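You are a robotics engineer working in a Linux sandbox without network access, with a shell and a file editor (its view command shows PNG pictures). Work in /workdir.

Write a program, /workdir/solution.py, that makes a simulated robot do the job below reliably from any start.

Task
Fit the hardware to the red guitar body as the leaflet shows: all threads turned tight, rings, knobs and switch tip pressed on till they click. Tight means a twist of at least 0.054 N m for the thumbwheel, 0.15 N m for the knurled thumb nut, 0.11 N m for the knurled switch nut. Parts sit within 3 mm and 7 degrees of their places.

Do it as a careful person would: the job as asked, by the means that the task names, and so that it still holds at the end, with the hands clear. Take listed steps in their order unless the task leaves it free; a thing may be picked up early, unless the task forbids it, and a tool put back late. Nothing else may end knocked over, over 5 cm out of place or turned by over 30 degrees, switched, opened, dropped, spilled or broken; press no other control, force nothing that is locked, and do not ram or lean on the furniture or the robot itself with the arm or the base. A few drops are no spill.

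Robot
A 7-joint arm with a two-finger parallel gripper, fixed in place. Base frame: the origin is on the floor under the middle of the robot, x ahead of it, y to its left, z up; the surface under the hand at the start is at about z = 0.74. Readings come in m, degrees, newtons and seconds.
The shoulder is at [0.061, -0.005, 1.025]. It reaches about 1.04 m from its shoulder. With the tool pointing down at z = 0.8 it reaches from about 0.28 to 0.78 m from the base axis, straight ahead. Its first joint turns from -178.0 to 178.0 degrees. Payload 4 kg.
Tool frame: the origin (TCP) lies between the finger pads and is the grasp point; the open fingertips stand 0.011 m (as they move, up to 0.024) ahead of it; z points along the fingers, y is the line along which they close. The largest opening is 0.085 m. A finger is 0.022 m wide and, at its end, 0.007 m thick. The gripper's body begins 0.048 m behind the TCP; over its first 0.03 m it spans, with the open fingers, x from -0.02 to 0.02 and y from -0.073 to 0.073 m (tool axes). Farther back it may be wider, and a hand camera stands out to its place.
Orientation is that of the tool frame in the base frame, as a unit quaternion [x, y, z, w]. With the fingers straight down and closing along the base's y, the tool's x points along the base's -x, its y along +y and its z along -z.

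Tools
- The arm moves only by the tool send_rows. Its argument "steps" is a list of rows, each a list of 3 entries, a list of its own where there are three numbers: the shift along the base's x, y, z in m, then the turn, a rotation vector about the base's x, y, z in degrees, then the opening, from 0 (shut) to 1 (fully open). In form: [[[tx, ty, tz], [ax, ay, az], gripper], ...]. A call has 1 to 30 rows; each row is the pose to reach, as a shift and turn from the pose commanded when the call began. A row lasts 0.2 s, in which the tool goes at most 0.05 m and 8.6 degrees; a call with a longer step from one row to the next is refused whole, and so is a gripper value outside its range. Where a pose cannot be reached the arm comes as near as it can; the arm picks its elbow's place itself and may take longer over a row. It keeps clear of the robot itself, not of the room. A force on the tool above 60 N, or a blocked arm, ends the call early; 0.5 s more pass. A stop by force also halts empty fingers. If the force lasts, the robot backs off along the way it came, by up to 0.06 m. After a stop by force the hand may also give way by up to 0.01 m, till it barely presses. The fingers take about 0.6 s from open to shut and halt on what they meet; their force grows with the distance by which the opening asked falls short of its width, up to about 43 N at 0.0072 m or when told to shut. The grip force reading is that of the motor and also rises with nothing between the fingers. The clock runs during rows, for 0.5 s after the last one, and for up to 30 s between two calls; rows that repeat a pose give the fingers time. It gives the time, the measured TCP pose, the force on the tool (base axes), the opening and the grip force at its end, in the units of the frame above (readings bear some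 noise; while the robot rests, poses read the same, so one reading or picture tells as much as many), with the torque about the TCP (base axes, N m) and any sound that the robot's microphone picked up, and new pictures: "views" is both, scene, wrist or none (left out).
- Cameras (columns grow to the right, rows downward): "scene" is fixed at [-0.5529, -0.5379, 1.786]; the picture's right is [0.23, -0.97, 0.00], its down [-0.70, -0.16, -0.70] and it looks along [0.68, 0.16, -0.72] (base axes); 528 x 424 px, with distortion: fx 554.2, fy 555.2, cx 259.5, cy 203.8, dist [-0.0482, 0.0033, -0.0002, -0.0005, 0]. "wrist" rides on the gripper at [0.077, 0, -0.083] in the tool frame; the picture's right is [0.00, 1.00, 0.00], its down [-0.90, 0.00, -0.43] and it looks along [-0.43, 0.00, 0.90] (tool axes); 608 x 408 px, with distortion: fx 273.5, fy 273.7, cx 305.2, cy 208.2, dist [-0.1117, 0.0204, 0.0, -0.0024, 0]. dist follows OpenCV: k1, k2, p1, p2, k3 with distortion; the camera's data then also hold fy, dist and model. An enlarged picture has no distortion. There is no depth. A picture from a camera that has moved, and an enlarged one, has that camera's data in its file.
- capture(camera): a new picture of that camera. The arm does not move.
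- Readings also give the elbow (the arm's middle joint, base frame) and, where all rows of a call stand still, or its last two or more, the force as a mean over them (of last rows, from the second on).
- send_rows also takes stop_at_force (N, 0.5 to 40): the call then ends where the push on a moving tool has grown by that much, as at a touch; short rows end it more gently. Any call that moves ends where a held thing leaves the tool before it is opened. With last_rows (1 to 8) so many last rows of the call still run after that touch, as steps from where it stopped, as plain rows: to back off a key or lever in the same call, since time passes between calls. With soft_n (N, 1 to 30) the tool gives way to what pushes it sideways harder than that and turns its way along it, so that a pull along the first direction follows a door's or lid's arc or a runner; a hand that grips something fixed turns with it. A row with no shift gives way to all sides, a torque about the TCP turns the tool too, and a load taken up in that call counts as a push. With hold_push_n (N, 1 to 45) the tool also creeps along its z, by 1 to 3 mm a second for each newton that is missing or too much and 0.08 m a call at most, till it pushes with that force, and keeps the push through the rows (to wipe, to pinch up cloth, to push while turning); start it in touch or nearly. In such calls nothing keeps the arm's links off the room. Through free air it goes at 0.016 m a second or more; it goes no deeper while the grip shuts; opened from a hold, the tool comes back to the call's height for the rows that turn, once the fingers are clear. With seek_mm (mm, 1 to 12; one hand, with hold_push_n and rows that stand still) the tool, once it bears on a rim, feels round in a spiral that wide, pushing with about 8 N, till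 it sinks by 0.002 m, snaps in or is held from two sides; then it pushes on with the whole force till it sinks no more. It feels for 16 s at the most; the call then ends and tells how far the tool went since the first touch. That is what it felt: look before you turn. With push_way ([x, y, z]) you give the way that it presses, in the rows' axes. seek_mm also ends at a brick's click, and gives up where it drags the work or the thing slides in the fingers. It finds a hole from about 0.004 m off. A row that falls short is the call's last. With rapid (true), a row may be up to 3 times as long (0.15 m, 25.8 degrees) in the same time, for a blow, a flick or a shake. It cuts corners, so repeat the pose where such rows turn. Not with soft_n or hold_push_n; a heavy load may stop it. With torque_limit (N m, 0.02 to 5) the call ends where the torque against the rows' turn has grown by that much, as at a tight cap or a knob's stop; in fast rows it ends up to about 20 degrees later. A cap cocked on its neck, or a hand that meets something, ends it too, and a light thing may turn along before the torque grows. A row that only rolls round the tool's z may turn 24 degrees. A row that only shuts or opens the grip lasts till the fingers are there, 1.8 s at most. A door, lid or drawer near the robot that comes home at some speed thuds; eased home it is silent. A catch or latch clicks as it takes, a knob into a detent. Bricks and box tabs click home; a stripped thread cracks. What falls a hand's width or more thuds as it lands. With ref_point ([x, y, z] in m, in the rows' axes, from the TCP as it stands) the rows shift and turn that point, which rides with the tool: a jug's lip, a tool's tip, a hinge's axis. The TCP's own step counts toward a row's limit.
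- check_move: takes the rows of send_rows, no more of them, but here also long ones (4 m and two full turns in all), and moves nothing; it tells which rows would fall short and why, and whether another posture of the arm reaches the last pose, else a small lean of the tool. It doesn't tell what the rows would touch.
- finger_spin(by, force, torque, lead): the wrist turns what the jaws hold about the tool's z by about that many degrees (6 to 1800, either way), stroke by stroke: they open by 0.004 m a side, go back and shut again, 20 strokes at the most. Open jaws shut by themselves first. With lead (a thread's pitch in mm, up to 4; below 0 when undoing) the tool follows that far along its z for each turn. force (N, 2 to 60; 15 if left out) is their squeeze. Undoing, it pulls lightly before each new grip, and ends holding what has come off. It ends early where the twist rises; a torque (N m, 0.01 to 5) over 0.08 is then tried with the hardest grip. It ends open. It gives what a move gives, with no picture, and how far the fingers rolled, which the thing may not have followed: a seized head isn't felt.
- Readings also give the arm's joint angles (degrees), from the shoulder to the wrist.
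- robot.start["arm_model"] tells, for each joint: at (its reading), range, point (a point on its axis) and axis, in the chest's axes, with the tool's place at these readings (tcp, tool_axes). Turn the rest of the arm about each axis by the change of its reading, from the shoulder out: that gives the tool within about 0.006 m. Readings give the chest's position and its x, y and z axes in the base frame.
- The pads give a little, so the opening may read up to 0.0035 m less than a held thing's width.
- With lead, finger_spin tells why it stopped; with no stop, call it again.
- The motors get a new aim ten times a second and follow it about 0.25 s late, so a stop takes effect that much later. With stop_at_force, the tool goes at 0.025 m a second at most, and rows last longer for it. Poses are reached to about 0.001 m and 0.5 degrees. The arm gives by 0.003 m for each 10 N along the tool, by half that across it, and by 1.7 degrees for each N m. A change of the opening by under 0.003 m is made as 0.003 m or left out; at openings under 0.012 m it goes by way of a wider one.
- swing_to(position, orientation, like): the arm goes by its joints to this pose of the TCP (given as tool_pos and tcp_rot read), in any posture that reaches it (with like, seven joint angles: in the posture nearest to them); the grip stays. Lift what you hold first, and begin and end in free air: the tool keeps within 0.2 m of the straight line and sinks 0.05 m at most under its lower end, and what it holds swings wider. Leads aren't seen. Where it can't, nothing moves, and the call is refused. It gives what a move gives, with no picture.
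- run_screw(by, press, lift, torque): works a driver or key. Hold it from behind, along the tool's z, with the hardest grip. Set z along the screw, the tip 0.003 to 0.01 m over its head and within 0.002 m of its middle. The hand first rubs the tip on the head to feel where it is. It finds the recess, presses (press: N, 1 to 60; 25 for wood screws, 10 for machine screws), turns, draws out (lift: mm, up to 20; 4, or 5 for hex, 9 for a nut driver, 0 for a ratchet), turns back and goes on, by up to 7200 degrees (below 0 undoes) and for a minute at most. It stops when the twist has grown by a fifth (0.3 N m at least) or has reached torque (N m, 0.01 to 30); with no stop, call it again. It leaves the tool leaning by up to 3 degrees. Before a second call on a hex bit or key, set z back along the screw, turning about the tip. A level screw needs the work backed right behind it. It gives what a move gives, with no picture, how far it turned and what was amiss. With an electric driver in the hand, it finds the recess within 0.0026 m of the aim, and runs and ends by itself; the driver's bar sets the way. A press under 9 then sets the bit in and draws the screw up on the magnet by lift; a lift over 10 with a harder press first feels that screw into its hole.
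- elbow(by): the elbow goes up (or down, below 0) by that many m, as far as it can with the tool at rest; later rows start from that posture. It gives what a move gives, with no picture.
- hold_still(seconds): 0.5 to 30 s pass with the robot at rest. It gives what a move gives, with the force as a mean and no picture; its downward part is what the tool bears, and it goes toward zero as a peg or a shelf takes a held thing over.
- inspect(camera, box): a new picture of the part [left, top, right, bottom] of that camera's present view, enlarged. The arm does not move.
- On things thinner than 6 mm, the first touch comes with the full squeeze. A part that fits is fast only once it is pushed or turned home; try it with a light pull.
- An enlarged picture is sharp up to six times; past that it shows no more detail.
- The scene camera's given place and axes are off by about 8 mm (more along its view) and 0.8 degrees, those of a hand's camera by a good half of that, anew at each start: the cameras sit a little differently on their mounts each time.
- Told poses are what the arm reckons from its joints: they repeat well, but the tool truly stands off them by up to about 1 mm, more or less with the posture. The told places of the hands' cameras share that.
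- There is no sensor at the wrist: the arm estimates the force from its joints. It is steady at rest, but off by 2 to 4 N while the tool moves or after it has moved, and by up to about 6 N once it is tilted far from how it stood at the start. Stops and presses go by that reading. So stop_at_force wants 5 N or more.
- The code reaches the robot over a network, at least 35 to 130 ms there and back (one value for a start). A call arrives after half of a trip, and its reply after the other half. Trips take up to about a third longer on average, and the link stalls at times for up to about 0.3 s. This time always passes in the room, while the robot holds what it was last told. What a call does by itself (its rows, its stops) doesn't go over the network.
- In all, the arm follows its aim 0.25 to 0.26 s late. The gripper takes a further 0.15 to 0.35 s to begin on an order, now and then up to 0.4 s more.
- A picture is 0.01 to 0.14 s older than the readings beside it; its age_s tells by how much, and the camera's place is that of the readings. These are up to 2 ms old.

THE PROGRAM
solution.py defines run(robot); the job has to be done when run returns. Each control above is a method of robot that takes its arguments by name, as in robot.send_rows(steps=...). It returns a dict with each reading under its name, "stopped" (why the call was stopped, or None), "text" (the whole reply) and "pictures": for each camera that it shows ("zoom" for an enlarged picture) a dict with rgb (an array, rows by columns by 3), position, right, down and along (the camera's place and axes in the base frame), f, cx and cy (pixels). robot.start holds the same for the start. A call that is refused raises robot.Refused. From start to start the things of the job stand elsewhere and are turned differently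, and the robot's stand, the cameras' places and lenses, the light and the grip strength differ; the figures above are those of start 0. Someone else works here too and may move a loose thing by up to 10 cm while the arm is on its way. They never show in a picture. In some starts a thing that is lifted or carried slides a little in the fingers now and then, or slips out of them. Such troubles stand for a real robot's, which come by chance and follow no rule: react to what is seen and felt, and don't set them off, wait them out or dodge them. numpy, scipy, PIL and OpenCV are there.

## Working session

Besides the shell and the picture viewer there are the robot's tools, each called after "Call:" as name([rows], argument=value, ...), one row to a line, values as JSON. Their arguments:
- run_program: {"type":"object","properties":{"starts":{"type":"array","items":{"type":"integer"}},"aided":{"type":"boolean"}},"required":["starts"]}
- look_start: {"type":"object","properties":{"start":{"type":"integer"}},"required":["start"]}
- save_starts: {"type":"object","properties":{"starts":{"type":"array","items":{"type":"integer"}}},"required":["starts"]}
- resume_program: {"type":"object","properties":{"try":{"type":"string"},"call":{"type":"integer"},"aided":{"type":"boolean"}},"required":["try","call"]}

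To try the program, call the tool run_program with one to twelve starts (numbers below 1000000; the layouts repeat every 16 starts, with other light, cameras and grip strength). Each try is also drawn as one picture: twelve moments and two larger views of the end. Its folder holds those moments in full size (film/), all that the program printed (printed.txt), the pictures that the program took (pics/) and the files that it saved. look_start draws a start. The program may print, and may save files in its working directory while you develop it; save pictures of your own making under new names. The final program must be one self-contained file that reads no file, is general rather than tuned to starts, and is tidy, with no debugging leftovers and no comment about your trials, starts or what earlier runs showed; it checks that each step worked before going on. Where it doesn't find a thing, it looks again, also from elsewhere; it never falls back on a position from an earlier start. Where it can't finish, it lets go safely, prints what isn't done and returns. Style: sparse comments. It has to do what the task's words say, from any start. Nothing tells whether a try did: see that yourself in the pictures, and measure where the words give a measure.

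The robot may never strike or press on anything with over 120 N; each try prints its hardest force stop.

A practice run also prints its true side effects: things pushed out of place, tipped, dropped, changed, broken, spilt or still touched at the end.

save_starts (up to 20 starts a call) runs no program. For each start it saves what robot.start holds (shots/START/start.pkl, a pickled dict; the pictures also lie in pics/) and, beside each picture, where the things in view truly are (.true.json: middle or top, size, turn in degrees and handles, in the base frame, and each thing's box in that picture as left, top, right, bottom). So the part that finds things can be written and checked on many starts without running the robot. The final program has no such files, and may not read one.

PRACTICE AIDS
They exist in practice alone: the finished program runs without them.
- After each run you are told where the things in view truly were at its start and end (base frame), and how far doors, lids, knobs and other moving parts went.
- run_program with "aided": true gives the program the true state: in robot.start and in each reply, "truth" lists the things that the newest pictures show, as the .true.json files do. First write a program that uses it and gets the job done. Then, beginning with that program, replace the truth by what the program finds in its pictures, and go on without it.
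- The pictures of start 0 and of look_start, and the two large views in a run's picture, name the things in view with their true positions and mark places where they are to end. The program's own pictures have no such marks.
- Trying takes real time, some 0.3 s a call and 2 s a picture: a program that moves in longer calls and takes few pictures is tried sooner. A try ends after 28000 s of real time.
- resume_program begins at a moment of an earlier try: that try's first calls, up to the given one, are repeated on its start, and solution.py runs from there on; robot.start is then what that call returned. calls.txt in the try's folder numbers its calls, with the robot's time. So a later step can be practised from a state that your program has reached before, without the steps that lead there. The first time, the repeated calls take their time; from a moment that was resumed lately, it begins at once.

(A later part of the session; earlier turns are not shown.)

```bash
cd /workdir; cat src/80_bench.py src/85_handling.py
```

```text
# ---------------------------------------------------------------- looking round and moving about

class Bench:
    """Knows where things are, and moves the hand among them."""

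    def __init__(self, robot):
        self.robot, self.hand = robot, Hand(robot)
        self.body, self.leaflet = None, (-0.3, 0.27)
        self.loose, self.fitted, self.held = [], [], None
        self.grip, self.failed_grips, self.last_seen = None, [], None

    @property
    def table(self):
        return lifted(self.body, -BODY_HEIGHT)

    @property
    def load(self):
        return carried(self.held.pose, self.held.kind.corners) if self.held else np.zeros((0, 3))

    @property
    def known(self):
        return self.loose + self.fitted + ([self.held] if self.held else [])

    @property
    def missing(self):
        return [kind for kind in KINDS if sum(part.kind is kind for part in self.known) < kind.count]

    def relief(self, *without):
        return Relief(self.body, self.leaflet, self.fitted, [part for part in self.loose if part not in without])

    def floor_under(self, part):
        heights = Relief(self.body, self.leaflet, self.fitted).heights(carried(part.pose, part.kind.corners), 0)
        return float(np.percentile(heights, 60, method="lower"))

    def lost(self, part, why):
        """Forgets a part, to be looked for round where it was, and gives the setback to raise."""
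        self.last_seen = self.hand.pose[:3, 3] if part is self.held else part.middle
        self.loose = [other for other in self.loose if other is not part]
        self.held = None
        return Setback(f"the {part.kind.name} {why}")

    def spot_body(self):
        """The body's rough pose, seen from above where the scene camera shows it or else from other places."""
        hand, scene = self.hand, self.robot.start["pictures"]["scene"]
        spots = [carried(rough_body(View(scene, told_pose(scene)))[1], [-0.02, -0.03, 0])]
        for spot in spots + [carried(about(2, a), [0.48, 0, TABLE_Z + BODY_HEIGHT]) for a in (0, -45, -90, 45, 90)]:
            hand.swing(hand.aimed(spot, 0.42, hand.bearing(spot), 25.5))
            score, body = rough_body(hand.wrap(hand.zoom(np.zeros(2), np.full(2, np.inf))))
            if score > 0.25:
                return body
        raise Defeat("the guitar body is nowhere to be seen")

    def find_body(self):
        """Measures the body's pose and the hand camera's mount from all round."""
        hand, body = self.hand, self.spot_body()
        views, poses = [], []
        for x, distance, yaw, lean in [(0, 0.26, 0, 10), (-0.09, 0.25, 80, 0), (0.09, 0.25, 80, 5),
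                                       (-0.09, 0.25, -80, 5), (0.09, 0.25, -80, 0), (0, 0.21, 0, -5)]:
            hand.follow([hand.aimed(carried(body, [x, 0, 0]), distance, heading(body[:3, 1]) + yaw, lean)])
            view = hand.look(carried(body, padded(box([-0.065, 0.065], [-0.036, 0.036], [0]), 0.012 if views else 0.03)))
            score, pose = locate_body(view, body)
            if score > 0.45:
                if not views:
                    body = level(np.r_[pose[:2, 3], body[2, 3]], heading(pose[:3, 0]))
                views.append(view)
                poses.append(pose)
        if len(views) < 4:
            raise Setback("the body's cavities are not seen")
        mount, body, error = calibrate(views, poses)
        if error > MM:
            raise Setback("the views of the body disagree")
        hand.mount, self.body = mount, body

    def overlook(self, target, tiles, half):
        """Views of tiles of the table from a pose above them."""
        self.travel(target)
        return [self.look(carried(self.table, box([x - half[0], x + half[0]], [y - half[1], y + half[1]], [0])))
                for x, y in tiles]

    def survey(self):
        """Finds the loose parts and their rests beside the body and in front of it."""
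        self.hand.order = FULL_OPENING
        found, sides = [], []
        for x, y, lean in ((-0.345, 0.06, 25.5), (-0.015, -0.19, 12), (0.315, 0.06, 25.5)):
            above = self.hand.aimed(carried(self.table, [x, y, 0]), 0.42, heading(self.body[:3, 1]), lean)
            if y > 0:
                views = self.overlook(above, [(x, y + shift) for shift in (-0.18, 0, 0.18)], (0.15, 0.1))
                found += sightings(views, KINDS + RESTS, self.table @ frame([x, y, 0]), (0.13, 0.27))
                sides += views
            else:
                views = self.overlook(above, [(x - 0.12, -0.16), (x + 0.12, -0.16)], (0.14, 0.09))
                found += sightings(views, KINDS + RESTS, self.table @ frame([x, -0.16, 0]), (0.21, 0.045))
        self.leaflet = leaflet_sides(sides, self.table)
        self.loose = [part for part in self.loose if part.on_body or part.views]
        self.loose += sifted(found, self.known)

    def take_stock(self):
        """Surveys again, and looks on the body for what is then missing."""
        self.survey()
        for kind, x in product(self.missing, (-0.11, 0.07)):
            if kind in self.missing:
                self.scan(kind, x, 0, 0)

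    def scan(self, kind, x, y, yaw):
        """Looks widely round a place for a part that lies flat, on the table or on the body."""
        above = self.viewpoint(carried(self.table, [x, y, 0]), 0.36, yaw, 22)
        views = self.overlook(above, [(x, y - 0.06), (x, y + 0.06)], (0.14, 0.08))
        found = []
        for surface in [self.table] + [self.body] * bool(abs(x + 0.02) < 0.33):
            found += [part for part in sightings(views, [kind], surface @ frame([x, y, 0]), (0.125, 0.125), 0.06)
                      if abs(self.floor_under(part) - surface[2, 3]) < 0.022]
        for part in sifted(found, self.known):
            self.hunt(kind, *carried(inverse(self.body), part.middle)[:2], yaw, 0.025)

    def hunt(self, kind, x, y, yaw, half=0.065):
        """Looks close to a place for a part in any attitude, from above and then from the sides."""
        relief, spot, found = self.relief(), carried(self.body, [x, y, 0]), []
        spot[2] = relief.heights(spot, 0)
        self.travel(self.viewpoint(spot, 0.28, yaw, 25))
        known = [(part.kind.shape, part.pose) for part in self.known] + [(BODY_FEATURES, self.body)]
        hunt = Hunt(self.look(padded(spot[None], half + kind.radius)), kind, relief, known)
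        for poses in islice(hunt.suspects(spot, half), 3):
            side_views = []
            for turn in (-60, 60):
                self.travel(self.viewpoint(poses[0][:3, 3], 0.21, turn, -5))
                side_views.append(self.view_of(poses[0], kind, 0.025))
            found.append(hunt.confirmed(poses, side_views))
            if found[-1].score > 0.8:
                break
        best = max(found, key=lambda part: part.score, default=None)
        if best and best.score > (0.5 if yaw else 0.62):
            self.loose.append(best)

    def search(self, kind):
        """Looks where a part was last seen, then ever farther from there, then all over again from other sides."""
        self.hand.order = FULL_OPENING
        wide = [(x, y) for y in (-0.09, 0.1) for x in (-0.36, -0.14, 0.08, 0.31)] + [(-0.36, 0.27), (0.31, 0.27)]
        close = [(x, y) for x in np.arange(-0.41, 0.4, 0.13) for y in np.arange(-0.14, 0.3, 0.13)
                 if y < LEAFLET_FOOT or not self.leaflet[0] < x < self.leaflet[1]]
        looks = [(self.scan, at, 0.6) for at in wide] + [(self.hunt, at, 1.0) for at in close]
        if self.last_seen is not None:
            near = carried(inverse(self.body), self.last_seen)[:2]
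            looks = [(self.scan, near, 0.0), (self.hunt, near, 0.0)] + looks
            looks.sort(key=lambda look: look[2] * np.linalg.norm(near - look[1]))
        for yaw, (look, at, _) in product((0, 70, -70), looks):
            try:
                look(kind, *at, yaw)
            except Setback as setback:
                print(f"Passing over a place: {setback}.")
            if kind not in self.missing:
                return
        raise Defeat(f"a {kind.name} is nowhere to be seen")

    def headroom(self, relief, tool):
        """By how much a pose must rise for the hand and its load to be well clear."""
        need = relief.intrusion(tool, [max(self.hand.order, self.hand.width)], 6)
        if self.held:
            need = max(need, relief.depth(carried(tool, self.load), 6))
        return max(0.0, need + 0.008)

    def travel(self, goal):
        """Goes to a pose, low over what is in the way and round the leaflet."""
        hand, relief, load = self.hand, self.relief(), self.load
        opening = max(hand.order, hand.width)

        def detour(T):
            x, y, _ = carried(relief.back, T[:3, 3])
            side = min(0, self.leaflet[0] - 0.13 - x) if x < 0 else max(0, self.leaflet[1] + 0.13 - x)
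            aside = frame(self.body[:3, 0] * side * (y > 0.15)) @ T
            return [aside, frame(-self.body[:3, 1] * max(0, y - 0.04)) @ aside]

        def raised(poses):
            need = np.array([self.headroom(relief, T) for T in poses])
            s = np.cumsum([0] + [np.linalg.norm((a - b)[:2, 3]) + 0.003 for a, b in zip(poses, poses[1:])])
            z = np.array([T[2, 3] for T in poses])
            slack = (np.abs(s[:, None] - s) - 0.02).clip(0) + 1.0 * (need == 0)
            rise = ((z + need - slack).max(1) - z).clip(0)
            return [hand.within_reach(lifted(T, h)) for T, h in zip(poses, rise)]
        start = hand.pose
        out, back = detour(start), detour(goal)
        wanted = min([0.015] + [relief.gap(T, opening, load) - 0.002 for T in (start, goal)])
        routes = []
        for way in ([], [out[1], back[1]], out + back[::-1]):
            poses = raised(hand.path([start] + way + [goal]))
            routes.append((min(wanted, *(relief.gap(T, opening, load) for T in poses)), poses))
            if routes[-1][0] >= wanted:
                break
        gap, poses = max(routes, key=lambda route: route[0])
        if gap < min(wanted, 0) - 0.003:
            raise Setback("there is no way round the leaflet")
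        hand.follow(poses + [goal, goal])

    def look(self, points):
        view = self.hand.look(points)
        view.screens = [(part.kind.shape, part.pose) for part in self.fitted]
        return view

    def view_of(self, pose, kind, margin=0.008):
        return self.look(padded(carried(pose, kind.corners), margin))

    def viewpoint(self, target, distance, yaw, lean):
        """A free pose from which to see the target."""
        relief, hand = self.relief(), self.hand
        for back, turn in product((0, 0.04, 0.09, 0.16), (0, -30, 30, -60, 60)):
            T = hand.aimed(target, distance + back, hand.bearing(target) + yaw + turn, lean)
            if relief.gap(T, hand.order) > 0.015 and relief.intrusion(T, [hand.order], 6) < -0.01 and hand.keeps_clear(T):
                return T
        raise Setback("there is no room to look from")


# ---------------------------------------------------------------- picking up and setting down

class Handler(Bench):
    """Picks parts up and lays them down."""

    def watch(self, part):
        """Corrects a loose part's pose from a close look."""
        view = self.view_of(part.pose, part.kind)
        part.views = part.views[-2:] + [view]
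        pose = fit_part(part.views, part.kind, part.pose, self.floor_under(part), 0.06)
        upright = frame(UP * part.kind.height / 2, pose[:3, :3].T)
        pose = refine([view], part.kind.shape, pose, (0.6, 0.6, 0.01, 0.01, 0.01, 0.01), upright)
        if support([view], part.kind.shape, pose) < 0.5:
            raise self.lost(part, "is not where it was")
        part.pose = pose

    def study(self, part):
        """Looks from two sides at a part that may have slid askew on its rest."""
        if part.kind in (WHEEL, WASHER) and not part.views:
            for yaw in (-60, 60):
                self.travel(self.viewpoint(part.middle, 0.2, yaw, -5))
                self.watch(part)

    def best_grip(self, part):
        """The best grip that the arm can get to and that has not failed before."""
        def cost(grip):
            return grip.cost + 4 * sum(alike(grip.tool, T, 0.01, 15) for T in self.failed_grips)
        for grip in sorted(grips(part, self.relief(part), self.hand), key=cost)[:30]:
            if self.hand.keeps_clear(self.hand.within_reach(grip.tool @ frame(-0.045 * UP)), grip.tool):
                return grip
        raise self.lost(part, "cannot be gripped where it seems to lie")

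    def neighbour_to_move(self, part):
        """A loose part that is too close for a safe grip on this one, if there is any."""
        def risk(target, *gone):
            return min((grip.risk for grip in grips(target, self.relief(target, *gone), self.hand)), default=99)
        near = sorted((other for other in self.loose if other is not part and other.kind not in RESTS
                       and part.gap_to(other) < 0.04), key=part.gap_to)
        worry = risk(part) if near else 0
        if worry >= 2 and risk(part, *near) <= worry - 2:
            return min((other for other in near if risk(other) < worry), key=lambda other: risk(part, other), default=None)

    def approach(self, part):
        """Comes close to a part, looking on the way, till the best grip holds good."""
        hand = self.hand
        self.study(part)
        for looks in range(5):
            self.grip = self.best_grip(part)
            start = self.grip.tool @ frame(-0.045 * UP)
            if looks and alike(start, hand.pose, 0.008, 11.5):
                break
            hand.order = self.grip.opening
            self.travel(hand.within_reach(start))
            self.watch(part)
        return self.grip

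    def grasp(self, part, grip):
        hand = self.hand
        hand.order = grip.opening
        hand.line(grip.tool @ frame(-0.028 * UP), rest=2)
        hand.line(grip.tool, 0.003, stop_at_force=8)
        if apart(hand.pose, grip.tool) > 0.0025:
            hand.line(hand.pose @ frame(-0.02 * UP))
            raise self.lost(part, "has something in the fingers' way")
        if grip.bite < 0.0035 and hand.lower(lifted(grip.tool, -0.006)) > 0.0008:
            hand.line(lifted(hand.pose, fingertip(grip.width) - fingertip(grip.opening) - 0.0008))
        elif abs(hand.pose[2, 3] - grip.tool[2, 3]) > 0.0005:
            hand.line(grip.tool, 0.001, rest=2, stop_at_force=8)
        hand.open(max(0.0, grip.width - 0.009))
        if not -0.004 < hand.width - grip.width < 0.003:
            raise self.lost(part, "was not gripped")
        self.loose.remove(part)
        miss = inverse(hand.pose) @ grip.tool
        part.pose, part.views = nudge(np.r_[miss[:3, 3], rotvec(miss)] * (1, 0, 1, 0, 1, 0)) @ grip.held, []
        self.held = part
        if hand.line(hand.within_reach(lifted(hand.pose, 0.016)), 0.004, stop_at_force=15):
            raise self.lost(part, "did not come up")
        self.feel_hold()

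    def feel_hold(self):
        if self.held and self.hand.width < min(self.hand.order + 0.002, self.grip.width - 0.004):
            raise self.lost(self.held, "has slipped out of the fingers")

    def spoiled(self, why):
        """Marks the grip as one to be changed, and gives the setback to raise."""
        self.grip = self.grip._replace(final=False)
        return Setback(f"the {self.held.kind.name} {why}")

    def check_hold(self):
        """Measures how the part sits between the fingers: as it was taken, or sunk, or shifted in any way."""
        self.feel_hold()
        part, shape = self.held, self.held.kind.shape
        view = self.view_of(self.hand.pose @ part.pose, part.kind, 0.006)
        axes = frame(UP * part.kind.height / 2, part.pose[:3, :3].T)
        guesses = [((0.5, 0.3, 0.01, 0.01, 0.01, 0.5), 0.1)]
        if tilt_of(part.pose) < 10:
            guesses += [((0.2, 0.3, 2, 0.01, 0.01, 0.5), 0.03), ((2, 0.3, 2, 2, 6, 2), 0.0)]
        fits = []
        for spread, odds in guesses:
            fit = refine([view], shape, view.tool @ part.pose, spread, axes)
            score, held = support([view], shape, fit), inverse(view.tool) @ fit
            if score > 0.5:
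                fits.append((score + odds - 0.1 * max(0.0, abs(held[0, 3] - part.pose[0, 3]) / MM - 0.6), held))
        if not fits:
            raise self.spoiled("sits askew in the fingers")
        part.pose = max(fits, key=lambda fit: fit[0])[1]

    def let_go(self, gap=0.008, back=0.03):
        hand = self.hand
        self.held = None
        hand.open(min(hand.width + gap, FULL_OPENING))
        hand.line(hand.within_reach(hand.pose @ frame(-back * UP)), 0.01)

    def strain(self, relief, tool, gap):
        """How awkward it is to let go at a pose, and by how much the fingers must stay above it."""
        hand = self.hand
        joints = hand.joints(lifted(tool, 0.035)) and hand.joints(tool)
        if not joints or relief.gap(tool, hand.width + gap, self.load) < 0.01:
            return np.inf, 0.0
        rise = max(0.0, relief.intrusion(tool, (hand.width, hand.width + gap), 2))
        return rise / 0.002 + abs(joints[6]) / 70 + abs(joints[4]) / 90, rise

    def resting_places(self, lying, surface, patches, margin):
        """Free poses for the held part on patches of a surface, the easiest first."""
        part, relief, places = self.held, self.relief(), []
        footprint = np.vstack([part.kind.corners * (s, s, 1) for s in (1.1, 0.6, 0.1)])
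        for at, yaw in product(patches, range(0, 360, 15)):
            pose = surface @ level(np.r_[at, 0] * MM, yaw) @ lying
            under, tool = carried(pose, footprint), pose @ inverse(part.pose)
            if np.abs(np.r_[relief.heights(under, 0), relief.heights(under, margin)] - surface[2, 3]).max() < MM:
                cost, rise = self.strain(relief, tool, 0.012)
                if cost < np.inf and rise < 0.005 and tool[2, 2] < -0.4:
                    places.append((cost, pose, rise))
        return [place[1:] for place in sorted(places, key=lambda place: place[0])]

    def set_aside(self):
        """Lays the held part down, the right way up if it can be, where it can be taken in a better grip."""
        hand, relief, part = self.hand, self.relief(), self.held
        grounds = [(self.body, FREE_PATCHES, 4), (self.table, TABLE_PATCHES, 13)][::-1 if part.hinders else 1]
        for (turns_left, lying), ground in product(enumerate(part.kind.preferred), grounds):
            places = self.resting_places(lying, *ground)
            if places:
                break
        else:
            raise Setback(f"there is no place to lay the {part.kind.name} down")
        pose, rise = next((place for place in places[:40] if any(
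            grip.cost < 6 + 7 * turns_left for grip in grips(Part(part.kind, place[0]), relief, hand))), places[0])
        tool = pose @ inverse(part.pose)
        self.travel(lifted(tool, rise + 0.012))
        self.feel_hold()
        hand.lower(lifted(tool, rise - 0.001))
        self.let_go(0.01)
        part.pose, part.hinders = pose, False
        self.loose.append(part)
```

```bash
cd /workdir; cat src/87_fitting.py src/90_run.py; cat dev/devtools.py dev/e10.py dev/mkres.py dev/sum.sh dev/p.sh mk.sh
```

```text
# ---------------------------------------------------------------- the job

# The fingers turn a nut by sweep degrees a stroke, their tips so many mm above the body and offset from its axis.
Thread = namedtuple("Thread", "turns torque tips offset sweep")


class Job:
    """A part's place on the body; heights (mm) of the fitting's top, and of the part's foot when put on and when home."""

    def __init__(self, name, kind, at, entry, rest, home, thread=None):
        self.name, self.kind, self.at, self.thread = name, kind, at, thread
        self.seat, self.depth, self.play = level(np.r_[at, home] * MM), (entry - home) * MM, (rest - home) * MM
        self.press = rest > home and not thread


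JOBS = ([Job("thumbwheel", WHEEL, at, 19.1, 5.4, 3.1, Thread(3, 0.14, 1.8, 0, 210)) for at in POSTS]
        + [Job("switch washer", WASHER, SWITCH, 21, 0, 0), Job("tailpiece", TAILPIECE, (-133, 0), 21.1, 2.1, 2.1),
           Job("switch nut", SWITCH_NUT, SWITCH, 21, 8.1, 2, Thread(6, 0.2, 3.5, 0, 210))]
        + [Job("thumb nut", THUMB_NUT, at, 21.1, 17.7, 10, Thread(6, 0.25, 12.5, 7, 60)) for at in STUDS]
        + [Job("pad", PAD, at, 0, -20, -20) for at in CAVITIES]
        + [Job(f"{colour} pickup", PICKUP, at, 0, -12, -12) for colour, at in zip(("black", "silver"), CAVITIES)]
        + [Job("ring", RING, at, 10, 1.6, 0) for at in CAVITIES]
        + [Job("pickguard", GUARD, (48.8, -73.3), 13.2, 7, 7), Job("bridge", BRIDGE, (-89, 0), 19.1, 8.1, 8.1),
           Job("switch tip", TIP, SWITCH, 21, 13.5, 12)]
        + [Job(f"{colour} knob", KNOB, at, 12.2, 3.8, 2.3) for colour, at in zip(("black", "black", "gold", "gold"), POTS)])


class Fitter(Handler):
    """Fits the parts one by one."""
    begun = None

    def choose(self, job):
        """The easiest part to take among those that suit; the dark ones of a kind are fitted first."""
        while job.kind in self.missing:
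            self.search(job.kind)
        wanted = sum(other.name == job.name for other in JOBS[len(self.fitted):])
        parts = sorted((part for part in self.loose if part.kind is job.kind), key=lambda part: part.colour[0])
        for part in parts:
            if apart(part.pose, self.body @ job.seat) < job.kind.radius + job.depth:
                return part
        return min(parts[:wanted], key=lambda part: -5 * part.on_body + min(
            (grip.cost for grip in grips(part, self.relief(part), self.hand)), default=99))

    def hindrance(self, job, part):
        """A loose part that must be moved before this one can be taken and fitted."""
        place = Part(job.kind, self.body @ job.seat)
        for other in self.loose:
            if other is not part and other.on_body and other.gap_to(place) < 0.022:
                return other
        self.study(part)
        return self.neighbour_to_move(part)

    def seat_under(self, job, part):
        """The job's seat, turned as the part is, if the part already lies on its fitting."""
        seat, corners = self.body @ job.seat, job.kind.corners
        turn = heading((inverse(seat) @ part.pose)[:3, 0])
        seat = seat @ about(2, turn - wrapped(turn, job.kind.period) if job.kind.period else turn)
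        off = carried(inverse(seat) @ part.pose, corners) - corners
        sunk = job.kind is PAD and np.abs(off[:, :2]).max() < 0.008 and part.middle[2] < self.body[2, 3]
        if sunk or np.abs(off[:, :2]).max() < 0.0018 and off[:, 2].max() < job.play + 0.0025:
            return seat

    def put_on(self, job):
        """Gets a suitable part onto its fitting, changing the grip as need be; gives its seat and whether it was there."""
        for _ in range(8):
            if not self.held:
                part = self.choose(job)
                seat = self.seat_under(job, part)
                if seat is not None:
                    self.loose.remove(part)
                    return seat, True
                target = self.hindrance(job, part) or part
                target.hinders = target is not part
                self.grasp(target, self.approach(target))
                part.views = []
            if self.grip.final and not self.held.hinders:
                seat = self.insert(job)
                if job.press and tilt_of(self.hand.pose) < 10:
                    self.press_on()
                self.let_go(0.007)
                return seat, False
            self.set_aside()
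        raise Setback(f"the {job.name} cannot be taken upright")

    def sight_body(self, at):
        """The body's pose as the fittings near a place show it from here."""
        def near(p):
            return np.hypot(*np.subtract(p, at)) < 60
        solids = sum((FITTINGS[place] for place in FITTINGS if near(place)), [])
        solids += [Solid(circle(job.kind.width / MM, *job.at), *(job.seat[2, 3] + np.r_[0, job.kind.height]) / MM)
                   for job in JOBS[:len(self.fitted)] if job.thread and near(job.at)]
        shape = Shape(solids, [rim for place, rim in RIMS.items() if near(place)])
        points = np.vstack([solid.corners for solid in shape.solids] + [p for p, _ in shape.marks])
        view = self.look(carried(self.body, padded(points, 0.006)))
        view.screens.append((self.held.kind.shape, view.tool @ self.held.pose))
        fits = [refine([view], shape, self.body, (doubt, doubt, 0.01, 0.01, 0.01, 0.01), frame(np.r_[at, 0] * MM))
                for doubt in (0.6, 2.5)]
        score, body = max(((support([view], shape, fit) - 0.15 * i, fit) for i, fit in enumerate(fits)),
                          key=lambda fit: fit[0])
        if score > 0.55 and apart(body, self.body) > 0.0012:
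            for part in self.fitted:
                part.pose = body @ inverse(self.body) @ part.pose
            self.body = body
        return body if score > 0.45 else self.body

    def insert(self, job):
        """Lowers the held part onto its fitting as far as it or the fingers will go; gives its seat."""
        hand, relief, part = self.hand, self.relief(), self.held

        def tool(body, turn, height=0.0):
            return lifted(body @ job.seat @ about(2, turn) @ inverse(part.pose), height)
        cost, turn = min((self.strain(relief, tool(self.body, turn), 0.008)[0], turn)
                         for turn in range(0, 360, job.kind.period or 10))
        if cost == np.inf:
            raise self.spoiled("cannot be brought to its place in this grip")
        above = tool(self.body, turn, job.depth + 0.014)
        aside = (-0.02, 0, 0) if job.kind.radius < 0.015 else (-0.03, job.kind.width / 2 + 0.018, 0)
        aside = frame(carried(level((0, 0, 0), heading(above[:3, 0])), aside)) @ above
        headroom = max(self.headroom(relief, T) for T in hand.path([aside, above]))
        self.travel(lifted(aside, headroom))
        self.check_hold()
        body, relief = self.sight_body(job.at), self.relief()
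        hand.line(tool(body, turn, job.depth + 0.014 + headroom))
        hand.settle(tool(body, turn, job.depth + 0.002))
        rise = max(-0.001, relief.intrusion(tool(body, turn), (hand.width, hand.width + 0.006)) + 0.0008)
        stop = max(rise, job.play)
        enough = stop + np.clip((job.depth - stop) / 2, 0.002, 0.003)
        self.feel_hold()
        hand.clicked = False
        height = rise + hand.lower(tool(body, turn, rise))
        for _ in range(3):
            if height > enough and job.kind is not PAD:
                hand.push(9, seek_mm=3)
                height = rise + hand.pose[2, 3] - tool(body, turn, rise)[2, 3]
        self.feel_hold()
        if height > enough and job.kind is not PAD:
            hand.line(tool(body, turn, job.depth + 0.01), 0.005)
            part.misses += 1
            raise Setback(f"the {job.name} did not go on") if part.misses % 2 else self.spoiled("does not go on")
        return body @ job.seat @ about(2, turn)

    def wring(self, job, tool):
        """Whether the nut bears its torque."""
        hand = self.hand
        hand.settle(tool)
        outcome = hand.ask("finger_spin", by=14, torque=job.thread.torque, lead=0.05)
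        hand.open(hand.order)
        return "rose to the torque" in str(outcome)

    def tighten(self, job, seat, fresh):
        """Runs a nut down its thread with the fingers deep beside it; tells whether it came tight."""
        hand, thread, across = self.hand, job.thread, self.body[:3, 1]
        wide, shut = job.kind.width + 0.007, job.kind.width - 0.003
        axis = np.r_[seat[:2, 3], self.body[2, 3] + thread.tips * MM + fingertip(job.kind.width)]

        def tool(turn, offset=thread.offset):
            return level(axis, turn) @ pointing(across * np.copysign(offset * MM, job.at[1]), heading(across))

        def turning_to(turn):
            return [tool(a) for a in np.linspace(wrapped(heading(hand.pose[:3, 0]) - heading(across)), turn, 10)]
        hand.order = wide
        self.travel(lifted(tool(0), 0.025))
        hand.settle(lifted(tool(0), 0.019))
        if hand.lower(tool(0)) > 0.002:
            return False
        strokes, tight = 360 * thread.turns // thread.sweep, False
        for count in range(strokes + 15):
            hand.roll(turning_to(thread.sweep / 2), wide)
            limit = {} if fresh and count < 0.8 * strokes else {"torque_limit": 0.33}
            if hand.roll(turning_to(-thread.sweep / 2), shut, **limit) or count >= strokes:
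                turn = 6 + (10 if thread.offset else 15) * (1 - count % 3)
                hand.roll(turning_to(turn), wide)
                tight = all(self.wring(job, tool(turn, min(thread.offset, 3))) for _ in range(2))
                if tight:
                    break
        hand.line(lifted(hand.pose, 0.035), 0.01)
        hand.ask("elbow", by=0.2)
        return tight

    def press_on(self):
        for force in (25, 38):
            if not self.hand.clicked:
                self.hand.lower(lifted(self.hand.pose, -(force + 10) * ARM_GIVE - 0.004), force)
        if not self.hand.clicked:
            self.hand.push(45)

    def touch(self, job, seat):
        """Sets the fingertips on a placed part; gives the tool's pose where it would be seated."""
        hand = self.hand
        hand.order = 0.041 * (job.kind is RING)
        tool = pointing(carried(seat, UP * job.kind.height) + UP * fingertip(hand.order), heading(self.body[:3, 1]))
        above = lifted(tool, max(0.025, job.depth + 0.008))
        self.travel(above)
        hand.settle(lifted(above, -0.006))
        hand.lower(lifted(tool, -0.004))
        return tool

    def press(self, job, seat):
        """Presses a part home with the fingertips."""
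        tool = self.touch(job, seat)
        self.press_on()
        self.hand.line(lifted(tool, 0.035), 0.01)
        if not self.hand.clicked:
            raise Setback(f"the {job.name} did not click")

    def tamp(self, job, seat):
        """Whether a pad is felt on its cavity's floor, after pushes on its middle and its ends if need be."""
        hand = self.hand
        for y in (0, -0.022, 0.022, 0):
            tool = self.touch(job, seat @ frame([0, y, 0]))
            if hand.pose[2, 3] > tool[2, 3] + 0.0012:
                hand.lower(lifted(tool, -0.004), 15)
            error = hand.pose[2, 3] - tool[2, 3]
            hand.line(lifted(tool, 0.045), 0.01)
            if y == 0 and not 0.002 < error < job.depth - 0.003:
                return abs(error) < 0.002
        return False

    def sits(self, job, seat, leeway=0.0):
        """Whether the part is seen on its seat, or at most leeway above it."""
        for yaw in (0, 50, -50):
            if yaw:
                self.travel(self.viewpoint(seat[:3, 3], 0.19, yaw, 0))
            view = self.view_of(seat, job.kind, 0.012)
            view.screens.append((CAVITY_WALLS, self.body))
            pose = refine([view], job.kind.shape, lifted(seat, leeway / 2), (0.4, 0.4, 2.5, 1, 1, 0.5))
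            x, y, z = carried(inverse(seat), pose[:3, 3])
            if (support([view], job.kind.shape, pose) > 0.6 and np.hypot(x, y) < 0.0025
                    and -0.003 < z < leeway + 0.0025 and tilt_of(pose) < 5):
                return True
        return False

    def fit(self, job):
        hand = self.hand
        resumed, self.begun = bool(self.begun), self.begun or self.put_on(job)
        seat, seen = self.begun
        if job.press and not hand.clicked and (seen or self.sits(job, seat, 0.005)):
            self.press(job, seat)
        fast = self.tighten(job, seat, not (seen or resumed)) if job.thread else hand.clicked or not job.press
        done = fast and (self.tamp(job, seat) if job.kind is PAD else seen or self.sits(job, seat))
        self.begun = None
        if not done:
            raise self.lost(Part(job.kind, seat), "is not in its place")
        self.fitted.append(Part(job.kind, seat))
        hand.clicked = False

    def recover(self):
        """Comes free after a setback."""
        hand = self.hand
        if self.grip:
            self.failed_grips.append(self.grip.tool)
        hand.unload()
        self.feel_hold()
        if self.held:
            hand.line(hand.within_reach(lifted(hand.pose, 0.01)), 0.01)
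        else:
            self.let_go()

    def persist(self, step, *arguments):
        """Repeats a step after setbacks, now and then taking stock of the whole bench."""
        for attempt in range(14):
            try:
                if attempt:
                    self.recover()
                if attempt % 5 == 4 and self.loose and not self.held:
                    self.take_stock()
                return step(*arguments)
            except Setback as setback:
                print(f"Setback: {setback}.")
        raise Defeat("too many setbacks in a row")

    def withdraw(self):
        """Lays down what is still held and takes the hand away."""
        hand = self.hand
        if self.held:
            try:
                self.set_aside()
            except Setback:
                hand.line(lifted(hand.pose, -0.15), 0.005, stop_at_force=7)
                self.let_go()
        hand.line(hand.within_reach(lifted(hand.pose, 0.08)))


def run(robot):
    fitter = Fitter(robot)
    try:
        fitter.persist(fitter.find_body)
        fitter.persist(fitter.survey)
        for job in JOBS:
            fitter.persist(fitter.fit, job)
    except (Defeat, Setback) as trouble:
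        print(f"Giving up: {trouble}.")
    try:
        fitter.withdraw()
    except Setback as trouble:
        print(f"The hand could not be withdrawn: {trouble}.")
    left = JOBS[len(fitter.fitted):]
    print("Not fitted: " + ", ".join(job.name for job in left) if left else "All the hardware is fitted.")

import pickle, time as _time, traceback as _tb, sys as _sys
LOG=[];VERBOSE=[1];CALLS=[0];FITS=[]
np.set_printoptions(precision=1,suppress=True,linewidth=200)
def keep(tag, view, **k):
    LOG.append(dict(tag=tag,call=CALLS[0],pic=dict(jpg=cv2.imencode('.jpg',np.ascontiguousarray(view.rgb),[cv2.IMWRITE_JPEG_QUALITY,92])[1].tobytes(),f=view.f,cx=view.centre[0],cy=view.centre[1],dist=view.k),camera=view.camera,tool=view.tool,opening=view.opening,**k))
def dump(**k):
    pickle.dump(dict(log=LOG,**k),open('log.pkl','wb'))
KNOWN={'clock','tool_pos','tcp_rot','wrist_force','torque','grip_width','grip_force','joint angles','elbow','chest position','chest axes','stopped','text','pictures','truth','arm_model','stops so far'}
class Traced:
    def __init__(s,r):
        s.r=r;s.start=r.start;s.Refused=r.Refused;s.bench=None
        if 'STATE' in globals():
            s.start=dict(r.start);s.start['arm_model']=STATE['arm_model'];CALLS[0]=STATE['call']
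            s.start['pictures']=dict(wrist=dict(STATE['lens'],rgb=np.zeros((408,608,3),np.uint8)))
            if 'tool_pos' not in s.start: s.start.update(STATE['reply'])
    def __getattr__(s,n):
        f=getattr(s.r,n)
        def g(**k):
            r=f(**k);CALLS[0]+=1
            x={a:v for a,v in r.items() if a not in KNOWN and not a.startswith(('joints allow','stopped in','mean f')) and n!='elbow'}
            if n=='check_move':
                if 'every row' not in r['text']: print('   check',r['text'][:110])
            elif n not in('inspect','elbow') and (VERBOSE[0]>1 or VERBOSE[0] and (r.get('stopped') or x or n not in('send_rows','swing_to') or len(k)>1 and n=='send_rows' and 'torque_limit' not in k and k.get('stop_at_force')!=15)):
                b=s.bench.body if s.bench and s.bench.body is not None else np.eye(4)
                print(f"   #{CALLS[0]} {n[:4]} {' '.join(f'{a[:6]}={v}' for a,v in k.items() if a not in('steps','push_way','position','like','orientation'))} p{carried(inverse(b),r['tool_pos'])*1e3} F{np.array(r['wrist_force'])} w{r['grip_width']*1e3:.1f} j7={r['joint angles'][6]:.0f}",(r['stopped'] or '').replace('stopped in ','').replace('the force on the tool changed by as much as was asked','touch').split(';')[0][:70],x or '')
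            return r
        return g
def rel(b,P):
    Q=inverse(b)@P;return f"{Q[:3,3]*1e3} rot{np.degrees(rotvec(Q))}"
def state(f):
    return dict(call=CALLS[0],arm_model=f.robot.start['arm_model'],lens={k:v for k,v in f.hand.lens.items() if k!='rgb'},reply={k:v for k,v in f.hand.reply.items() if k not in('pictures','truth')},body=f.body,mount=f.hand.mount,leaflet=f.leaflet,order=f.hand.order,offsets=f.hand.offsets,
      parts={g:[(p.kind.name,p.pose,getattr(p,'colour',None),getattr(p,'score',1)) for p in L if p] for g,L in(('loose',f.loose),('fitted',f.fitted),('held',[f.held]))})
def restore(f,S):
    K={k.name:k for k in KINDS+RESTS}
    f.body,f.hand.mount,f.leaflet,f.hand.order,f.hand.offsets=S['body'],S['mount'],S['leaflet'],S['order'],S['offsets']
    def mk(n,P,c,s):
        p=Part(K[n],P,[]);p.colour,p.score=c,s;return p
    f.loose,f.fitted,held=([mk(*a) for a in S['parts'][g]] for g in('loose','fitted','held'));f.held=held[0] if held else None
def mark(f,name):
    pickle.dump(state(f),open(f'state_{CALLS[0]}.pkl','wb'));print(f'== {name} at call {CALLS[0]} t={f.hand.reply["clock"]:.0f}')
_look=Hand.look
def _l(s,p):
    v=_look(s,p);keep('look',v,by=_sys._getframe(3).f_code.co_name);return v
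Hand.look=_l
_support=support
def support(views,shape,pose):
    r=_support(views,shape,pose);FITS.append((r,pose));del FITS[:-4];return r
def _wrap(name,show,before=lambda s,a:None):
    g=getattr(Fitter,name)
    def h(s,*a,**k):
        b=before(s,a)
        try: r=g(s,*a,**k)
        except Setback:
            print(f' [{CALLS[0]}] {name} FAILED sup',[round(float(x),2) for x,_ in FITS[-2:]]);raise
        print(f' [{CALLS[0]}] {name}',show(s,a,r,b));return r
    setattr(Fitter,name,h)
_wrap('watch',lambda s,a,r,b:f"{rel(s.table,a[0].pose)} sup {FITS[-1][0]:.2f}")
_wrap('approach',lambda s,a,r,b:f"{a[0].kind.name} final={r.final} risk={r.risk:.1f} cost={r.cost:.1f} tilt={tilt_of(r.tool):.0f} width={r.width*1e3:.0f} open={r.opening*1e3:.0f} held={r.held[:3,3]*1e3}")
_wrap('grasp',lambda s,a,r,b:f"w={s.hand.width*1e3:.1f} g={s.hand.reply['grip_force']:.0f}")
_wrap('set_aside',lambda s,a,r,b:rel(s.body,s.loose[-1].pose))
for _n in('scan','hunt'): _wrap(_n,lambda s,a,r,b:f"{np.array(a[1:4])*[1e3,1e3,1]} found {[(p.kind.name,rel(s.table,p.pose),round(float(p.score),2)) for p in s.loose[b:]]}",lambda s,a:len(s.loose))
_wrap('sight_body',lambda s,a,r,b:f"{((inverse(b)@r)[:2,3]*1e3)} sup {FITS[-2][0]:.2f} {FITS[-1][0]:.2f}",lambda s,a:s.body)
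_wrap('check_hold',lambda s,a,r,b:f"shift {(s.held.pose-b)[:3,3]*1e3} rot {np.degrees(rotvec(s.held.pose@inverse(b)))} sup {[round(float(x),2) for x,_ in FITS[-3:]]} w={s.hand.width*1e3:.1f}",lambda s,a:s.held.pose.copy())
_wrap('insert',lambda s,a,r,b:'foot '+rel(r,s.hand.pose@s.held.pose))
_wrap('hindrance',lambda s,a,r,b:r and r.kind.name)
_wrap('take_stock',lambda s,a,r,b:[k.name for k in s.missing])
_wrap('tamp',lambda s,a,r,b:r)
_wrap('tighten',lambda s,a,r,b:f'{r} calls {CALLS[0]-b}',lambda s,a:CALLS[0])
_wrap('sits',lambda s,a,r,b:f"{r} {rel(a[1],FITS[-1][1])} sup {FITS[-1][0]:.2f}")
_conf=Hunt.confirmed
def _c(s,poses,sv):
    p=_conf(s,poses,sv);print(f'   suspect n={len(poses)} top={s.merit([s.view],poses[0]):.2f} score={p.score:.2f} at {carried(s.relief.back,p.middle)*1e3} z.up={p.pose[2,2]:.2f}');return p
Hunt.confirmed=_c
_rough=rough_body
def rough_body(v):
    r=_rough(v);print('rough',round(float(r[0]),2));return r
_loc=locate_body
def locate_body(*a):
    r=_loc(*a);print('loc',round(float(r[0]),2),end=' ');return r
_cal=calibrate
def calibrate(*a):
    r=_cal(*a);print('cal',round(r[2]*1e3,2));return r
def run(robot):
    R=Traced(robot);f=Fitter(R);R.bench=f;hand=f.hand
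    try:
        if 'STATE' in globals(): restore(f,STATE)
        else:
            f.persist(f.find_body);f.persist(f.survey);print([(p.kind.name,round(float(p.score),2)) for p in f.loose],f.leaflet,'MISSING',[k.name for k in f.missing]);mark(f,'surveyed')
        for job in JOBS[len(f.fitted):globals().get('LIMIT')]:
            print('=====',job.name,job.at)
            f.persist(f.fit,job);mark(f,'done')
    except Exception: _tb.print_exc(file=_sys.stdout)
    try:
        f.withdraw()
        for x in (-.11,.06):
            hand.order=.085;f.travel(hand.aimed(carried(f.body,[x,0,0]),.3,heading(f.body[:3,1]),15));hand.look(carried(f.body,box([x-.1,x+.1],[-.13,.13],[0])))
    except Exception: _tb.print_exc(file=_sys.stdout)
    dump()
    print(' '*3000);print('FITTED',len(f.fitted))
# usage: mkres.py rundir call exp.py  -> solution.py with STATE embedded
import sys,base64,subprocess
d,c,e=sys.argv[1:4]
b=base64.b64encode(open(f'/workdir/runs/{d}/state_{c}.pkl','rb').read()).decode()
open('/workdir/dev/_state.py','w').write(f"import base64\nSTATE=pickle.loads(base64.b64decode('{b}'))\n")
subprocess.run(['/workdir/mk.sh','dev/devtools.py','dev/_state.py',e])
#!/bin/bash
# usage: sum.sh RUNPREFIX  -> setbacks per start
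for d in /workdir/runs/$1*; do echo "--- $(basename $d) $(grep -c '^== done' $d/printed.txt) done, $(grep '^== ' $d/printed.txt | tail -1 | sed 's/.*t=//') s"
awk '/^=====/{job=$2" "$3" "$4} /^Setback|Error|Defeat:/{print NR": ["job"] "$0} /MISSING/{sub(/.*MISSING/,""); if($0!=" []")print "MISSING"$0}' $d/printed.txt | cut -c1-140 | sed 's/Setback: //' | head -${2:-14}; done
#!/bin/bash
# usage: p.sh RUN_START ranges [width]
sed -n "$2" /workdir/runs/$1/printed.txt | sed -e 's/the twist at the wrist rose to the torque asked for/TIGHT/; s/by=20 //; s/ lead=0.05//; s/fingers rolled/roll/; s/  */ /g; s/\[ /[/g; s/ \]/]/g; s/-0\. /0 /g; s/\. / /g; s/\.\]/]/g; s/send stop_a=/stop/' | cut -c1-${3:-150}
#!/bin/bash
cd /workdir; cat src/*.py "$@" > solution.py; python3 -c "import ast;ast.parse(open('solution.py').read())"
```

```bash
cd /workdir; ls -la runs/026_start18 | head -30; wc -l runs/026_start18/printed.txt; dev/sum.sh 026_start18 40; grep -n '^=====' runs/026_start18/printed.txt
```

```text
total 79932
drwxr-xr-x  4 agent agent     4096 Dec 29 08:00 .
drwxr-xr-x 63 agent agent     4096 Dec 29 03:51 ..
-rw-r--r--  1 agent agent   140633 Jan  1  1970 calls.txt
drwxr-xr-x  2 agent agent     4096 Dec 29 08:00 film
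-rw-r--r--  1 agent agent  1559556 Jan  1  1970 film.png
-rw-r--r--  1 agent agent 79755188 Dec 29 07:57 log.pkl
drwxr-xr-x  2 agent agent   135168 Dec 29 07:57 pics
-rw-r--r--  1 agent agent    81856 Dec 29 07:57 printed.txt
-rw-r--r--  1 agent agent   100443 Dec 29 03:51 solution.py
-rw-r--r--  1 agent agent     9903 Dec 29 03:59 state_150.pkl
-rw-r--r--  1 agent agent    10169 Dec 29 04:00 state_174.pkl
-rw-r--r--  1 agent agent     9288 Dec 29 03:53 state_26.pkl
-rw-r--r--  1 agent agent     9477 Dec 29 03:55 state_78.pkl
1304 runs/026_start18/printed.txt
--- 026_start18 3 done, 415 s
83: [tailpiece (-133, 0)] the tailpiece has slipped out of the fingers.
178: [tailpiece (-133, 0)] the tailpiece cannot be gripped where it seems to lie.
269: [tailpiece (-133, 0)] the tailpiece cannot be gripped where it seems to lie.
363: [tailpiece (-133, 0)] the tailpiece cannot be gripped where it seems to lie.
452: [tailpiece (-133, 0)] the tailpiece cannot be gripped where it seems to lie.
498: [tailpiece (-133, 0)] the tailpiece cannot be gripped where it seems to lie.
595: [tailpiece (-133, 0)] the tailpiece cannot be gripped where it seems to lie.
820: [tailpiece (-133, 0)] the tailpiece cannot be gripped where it seems to lie.
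907: [tailpiece (-133, 0)] the tailpiece cannot be gripped where it seems to lie.
998: [tailpiece (-133, 0)] the tailpiece cannot be gripped where it seems to lie.
1095: [tailpiece (-133, 0)] the tailpiece cannot be gripped where it seems to lie.
1146: [tailpiece (-133, 0)] the tailpiece cannot be gripped where it seems to lie.
1160: [tailpiece (-133, 0)] the tailpiece cannot be gripped where it seems to lie.
1295: [tailpiece (-133, 0)] the tailpiece cannot be gripped where it seems to lie.
1302: [tailpiece (-133, 0)] <run_path>.Defeat: too many setbacks in a row
6:===== thumbwheel (-89, 37)
24:===== thumbwheel (-89, -37)
52:===== switch washer (129, 92)
66:===== tailpiece (-133, 0)
```

```bash
cd /workdir; dev/p.sh 026_start18 '66,182p' 170
```

```text
===== tailpiece (-133, 0)
 [174] hindrance None
 [178] watch [-344 257.6 0.4] rot[0 0 64.9] sup 0.86
 [179] approach tailpiece final=False risk=0.0 cost=8.9 tilt=30 width=58 open=69 held=[-13.8 0 27.1]
 #181 stop8 p[-344.3 256.7 -14.8] F[0.7 2.6 1.1] w69.3 j7=-58 
 [183] grasp w=58.1 g=66
 #186 stop7 p[-104.5 102.6 31.5] F[0.5 3 3.8] w58.1 j7=19 
 [189] set_aside [-105 103 -0] rot[0 0 120]
 [189] hindrance None
 [192] watch [-105 103.5 46.4] rot[0.1 0 -60] sup 0.84
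 [193] approach tailpiece final=True risk=0.0 cost=0.6 tilt=0 width=18 open=29 held=[0 0 25.8]
 #195 stop8 p[-105 104 26] F[1.2 1.2 1.4] w29.7 j7=-63 
 [197] grasp w=18.7 g=56
 [199] check_hold shift [0 0.3 0] rot [0 0 0.1] sup [0.92, 0.92, 0.9] w=18.7
 [200] sight_body [-0.3 -0.8] sup 0.90 0.90
 #201 send p[-132.9 -0.4 60.2] F[0.7 1.2 0.5] w9.7 j7=-17 row 3: the held thing left the tool 
 [203] insert FAILED sup [0.9, 0.9]
Setback: the tailpiece has slipped out of the fingers.
 [209] scan [-133.6 -0.8 0] found []
 suspect n=20 top=0.90 score=0.52 at [-150.3 0.3 8.6] z.up=0.01
 [218] hunt [-133.6 -0.8 0] found []
 suspect n=13 top=0.86 score=0.57 at [-149.4 2 9.9] z.up=-0.03
 suspect n=3 top=0.61 score=0.38 at [-149.5 -27.4 8.7] z.up=-0.06
 suspect n=4 top=0.52 score=0.31 at [-240.1 -16.5 -33.6] z.up=0.21
 [239] hunt [-150 -10 0] found []
 [243] scan [-140 -90 0] found []
 [247] scan [-140 100 0] found []
 suspect n=3 top=0.52 score=0.10 at [59.8 -3.4 -13.1] z.up=-0.30
 [256] hunt [-20 -10 0] found []
 suspect n=6 top=0.87 score=0.26 at [-146.3 162.7 20.3] z.up=0.13
 check would fall short: row 7 (row 7: joint 7 at its end (1 is at the shoulder); short by 0.001 m and 63.0 degrees; 
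 suspect n=14 top=0.67 score=0.24 at [-99.1 164 -14] z.up=-0.02
 [273] hunt [-150 120 0] found []
 [277] scan [80 -90 0] found []
 [280] hunt [-150 -140 0] found []
 [284] scan [80 100 0] found []
 [288] scan [-360 -90 0] found []
 suspect n=4 top=0.54 score=0.33 at [-245.3 -64.5 -39.1] z.up=0.99
 [297] hunt [-280 -10 0] found []
 [301] scan [-360 100 0] found []
 suspect n=8 top=0.82 score=0.46 at [-42.2 169.6 -33.7] z.up=-0.05
 suspect n=2 top=0.76 score=0.14 at [-70.7 162.3 26.8] z.up=0.13
 suspect n=5 top=0.70 score=0.33 at [11.2 170.6 -30] z.up=0.10
 [324] hunt [-20 120 0] found []
 suspect n=3 top=0.72 score=0.57 at [-4.9 -200.8 -29.2] z.up=0.25
 [333] hunt [-20 -140 0] found []
 suspect n=17 top=0.72 score=0.33 at [-245.2 63.7 -29.7] z.up=-0.16
 [342] hunt [-280 120 0] found []
 suspect n=4 top=0.68 score=0.36 at [-243.8 -103.2 -36.8] z.up=-0.16
 suspect n=9 top=0.63 score=0.29 at [-265.1 -198.3 -9.4] z.up=0.20
 suspect n=7 top=0.56 score=0.33 at [-305.9 -201 -14.1] z.up=0.17
 [363] hunt [-280 -140 0] found []
 [367] scan [-360 270 0] found []
 suspect n=6 top=0.72 score=0.15 at [170.1 26 25.3] z.up=-0.32
 suspect n=11 top=0.71 score=0.15 at [190.3 -4.9 -34.6] z.up=0.44
 [383] hunt [110 -10 0] found []
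 [387] scan [310 -90 0] found []
 suspect n=11 top=0.57 score=0.32 at [111.4 170.7 -30.4] z.up=0.11
 suspect n=4 top=0.51 score=0.28 at [129.6 171.2 -34] z.up=0.09
 [404] hunt [110 120 0] found []
 [408] scan [310 100 0] found []
 suspect n=6 top=0.54 score=0.34 at [-477.1 -14.3 -39.6] z.up=0.92
 suspect n=11 top=0.53 score=0.22 at [-412.2 81.1 -21.3] z.up=0.29
 suspect n=3 top=0.53 score=0.22 at [-473.6 11 -14.9] z.up=0.93
 [430] hunt [-410 -10 0] found []
 suspect n=6 top=0.70 score=0.46 at [80.4 -203.7 -36.4] z.up=0.13
 [440] hunt [110 -140 0] found []
 check would fall short: row 7 (row 7: joint 4 at its end (1 is at the shoulder); short by 0.003 m and 120.0 degrees;
 suspect n=2 top=0.70 score=0.15 at [-198.7 240.7 -15.4] z.up=-0.26
 check would fall short: row 7 (row 7: joint 7 at its end (1 is at the shoulder); short by 0.003 m and 107.0 degrees;
 check would fall short: row 7 (row 7: joint 7 at its end (1 is at the shoulder); short by 0.001 m and 56.0 degrees; 
 suspect n=17 top=0.57 score=0.23 at [-220.5 239.9 -13.8] z.up=0.20
 [462] hunt [-280 250 0] found []
 suspect n=13 top=0.54 score=0.20 at [-418.2 90.6 -25] z.up=-0.28
 [471] hunt [-410 120 0] found []
 suspect n=13 top=0.73 score=0.33 at [-405.3 -203.8 -33.5] z.up=0.01
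 suspect n=7 top=0.63 score=0.34 at [-381.5 -201.3 -22.3] z.up=0.20
 [486] hunt [-410 -140 0] found []
 [491] scan [310 270 0] found []
 suspect n=12 top=0.53 score=0.29 at [-394.7 283.9 -34] z.up=-0.18
 [502] hunt [-410 250 0] found []
 suspect n=11 top=0.71 score=0.30 at [190.9 29.4 -15] z.up=0.17
 suspect n=7 top=0.71 score=0.33 at [202.6 4.7 -33.4] z.up=-0.18
 suspect n=2 top=0.70 score=0.17 at [186.4 -45.7 -41.1] z.up=0.17
 [524] hunt [240 -10 0] found []
 suspect n=8 top=0.72 score=0.37 at [201.7 68.3 -35.6] z.up=-0.17
 suspect n=6 top=0.62 score=0.26 at [186.4 93.3 -39.2] z.up=0.16
 [539] hunt [240 120 0] found []
 suspect n=11 top=0.73 score=0.26 at [256.1 -197.2 -26] z.up=-0.24
 suspect n=9 top=0.56 score=0.31 at [201.9 -196.8 -24.5] z.up=-0.25
 [554] hunt [240 -140 0] found []
 check would fall short: row 7 (row 7: joint 4 at its end (1 is at the shoulder); short by 0.007 m and 189.0 degrees;
 suspect n=17 top=0.71 score=0.43 at [171.3 234.1 -9.7] z.up=0.23
 check would fall short: row 7 (row 7: joint 4 at its end (1 is at the shoulder); short by 0.005 m and 117.0 degrees;
 check would fall short: row 7 (row 7: joint 4 at its end (1 is at the shoulder); short by 0.005 m and 173.0 degrees;
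 suspect n=3 top=0.52 score=0.20 at [207 236.9 -34.2] z.up=-0.18
 [576] hunt [240 250 0] found []
 suspect n=13 top=0.71 score=0.36 at [434.9 9.8 -37.9] z.up=0.18
 [585] hunt [370 -10 0] found []
 suspect n=5 top=0.72 score=0.39 at [435.5 103.4 -39] z.up=0.10
 suspect n=4 top=0.71 score=0.35 at [421.2 145.4 -38.4] z.up=-0.02
 [602] hunt [370 120 0] found []
 suspect n=17 top=0.69 score=0.39 at [366.7 -202.6 -35.7] z.up=0.19
 [612] hunt [370 -140 0] found []
 suspect n=4 top=0.71 score=0.34 at [424.5 204.6 -37.9] z.up=-0.03
 suspect n=6 top=0.56 score=0.30 at [349.9 288.8 -36.7] z.up=0.11
 [627] hunt [370 250 0] found []
 [632] scan [-133.6 -0.8 70] found []
 suspect n=20 top=0.92 score=0.71 at [-147.9 -1 9.7] z.up=-0.18
 [642] hunt [-133.6 -0.8 70] found [('tailpiece', '[-140.8 -1 57] rot[138.1 0.1 -115.5]', 0.71)]
 [642] hindrance None
 [642] approach FAILED sup [0.77, 0.97]
Setback: the tailpiece cannot be gripped where it seems to lie.
 [648] scan [-147.9 -1 0] found []
 suspect n=19 top=0.84 score=0.24 at [-149.7 -0.9 1.4] z.up=-0.05
 [657] hunt [-147.9 -1 0] found []
 suspect n=15 top=0.91 score=0.61 at [-149.4 -3.1 9.9] z.up=-0.04
```

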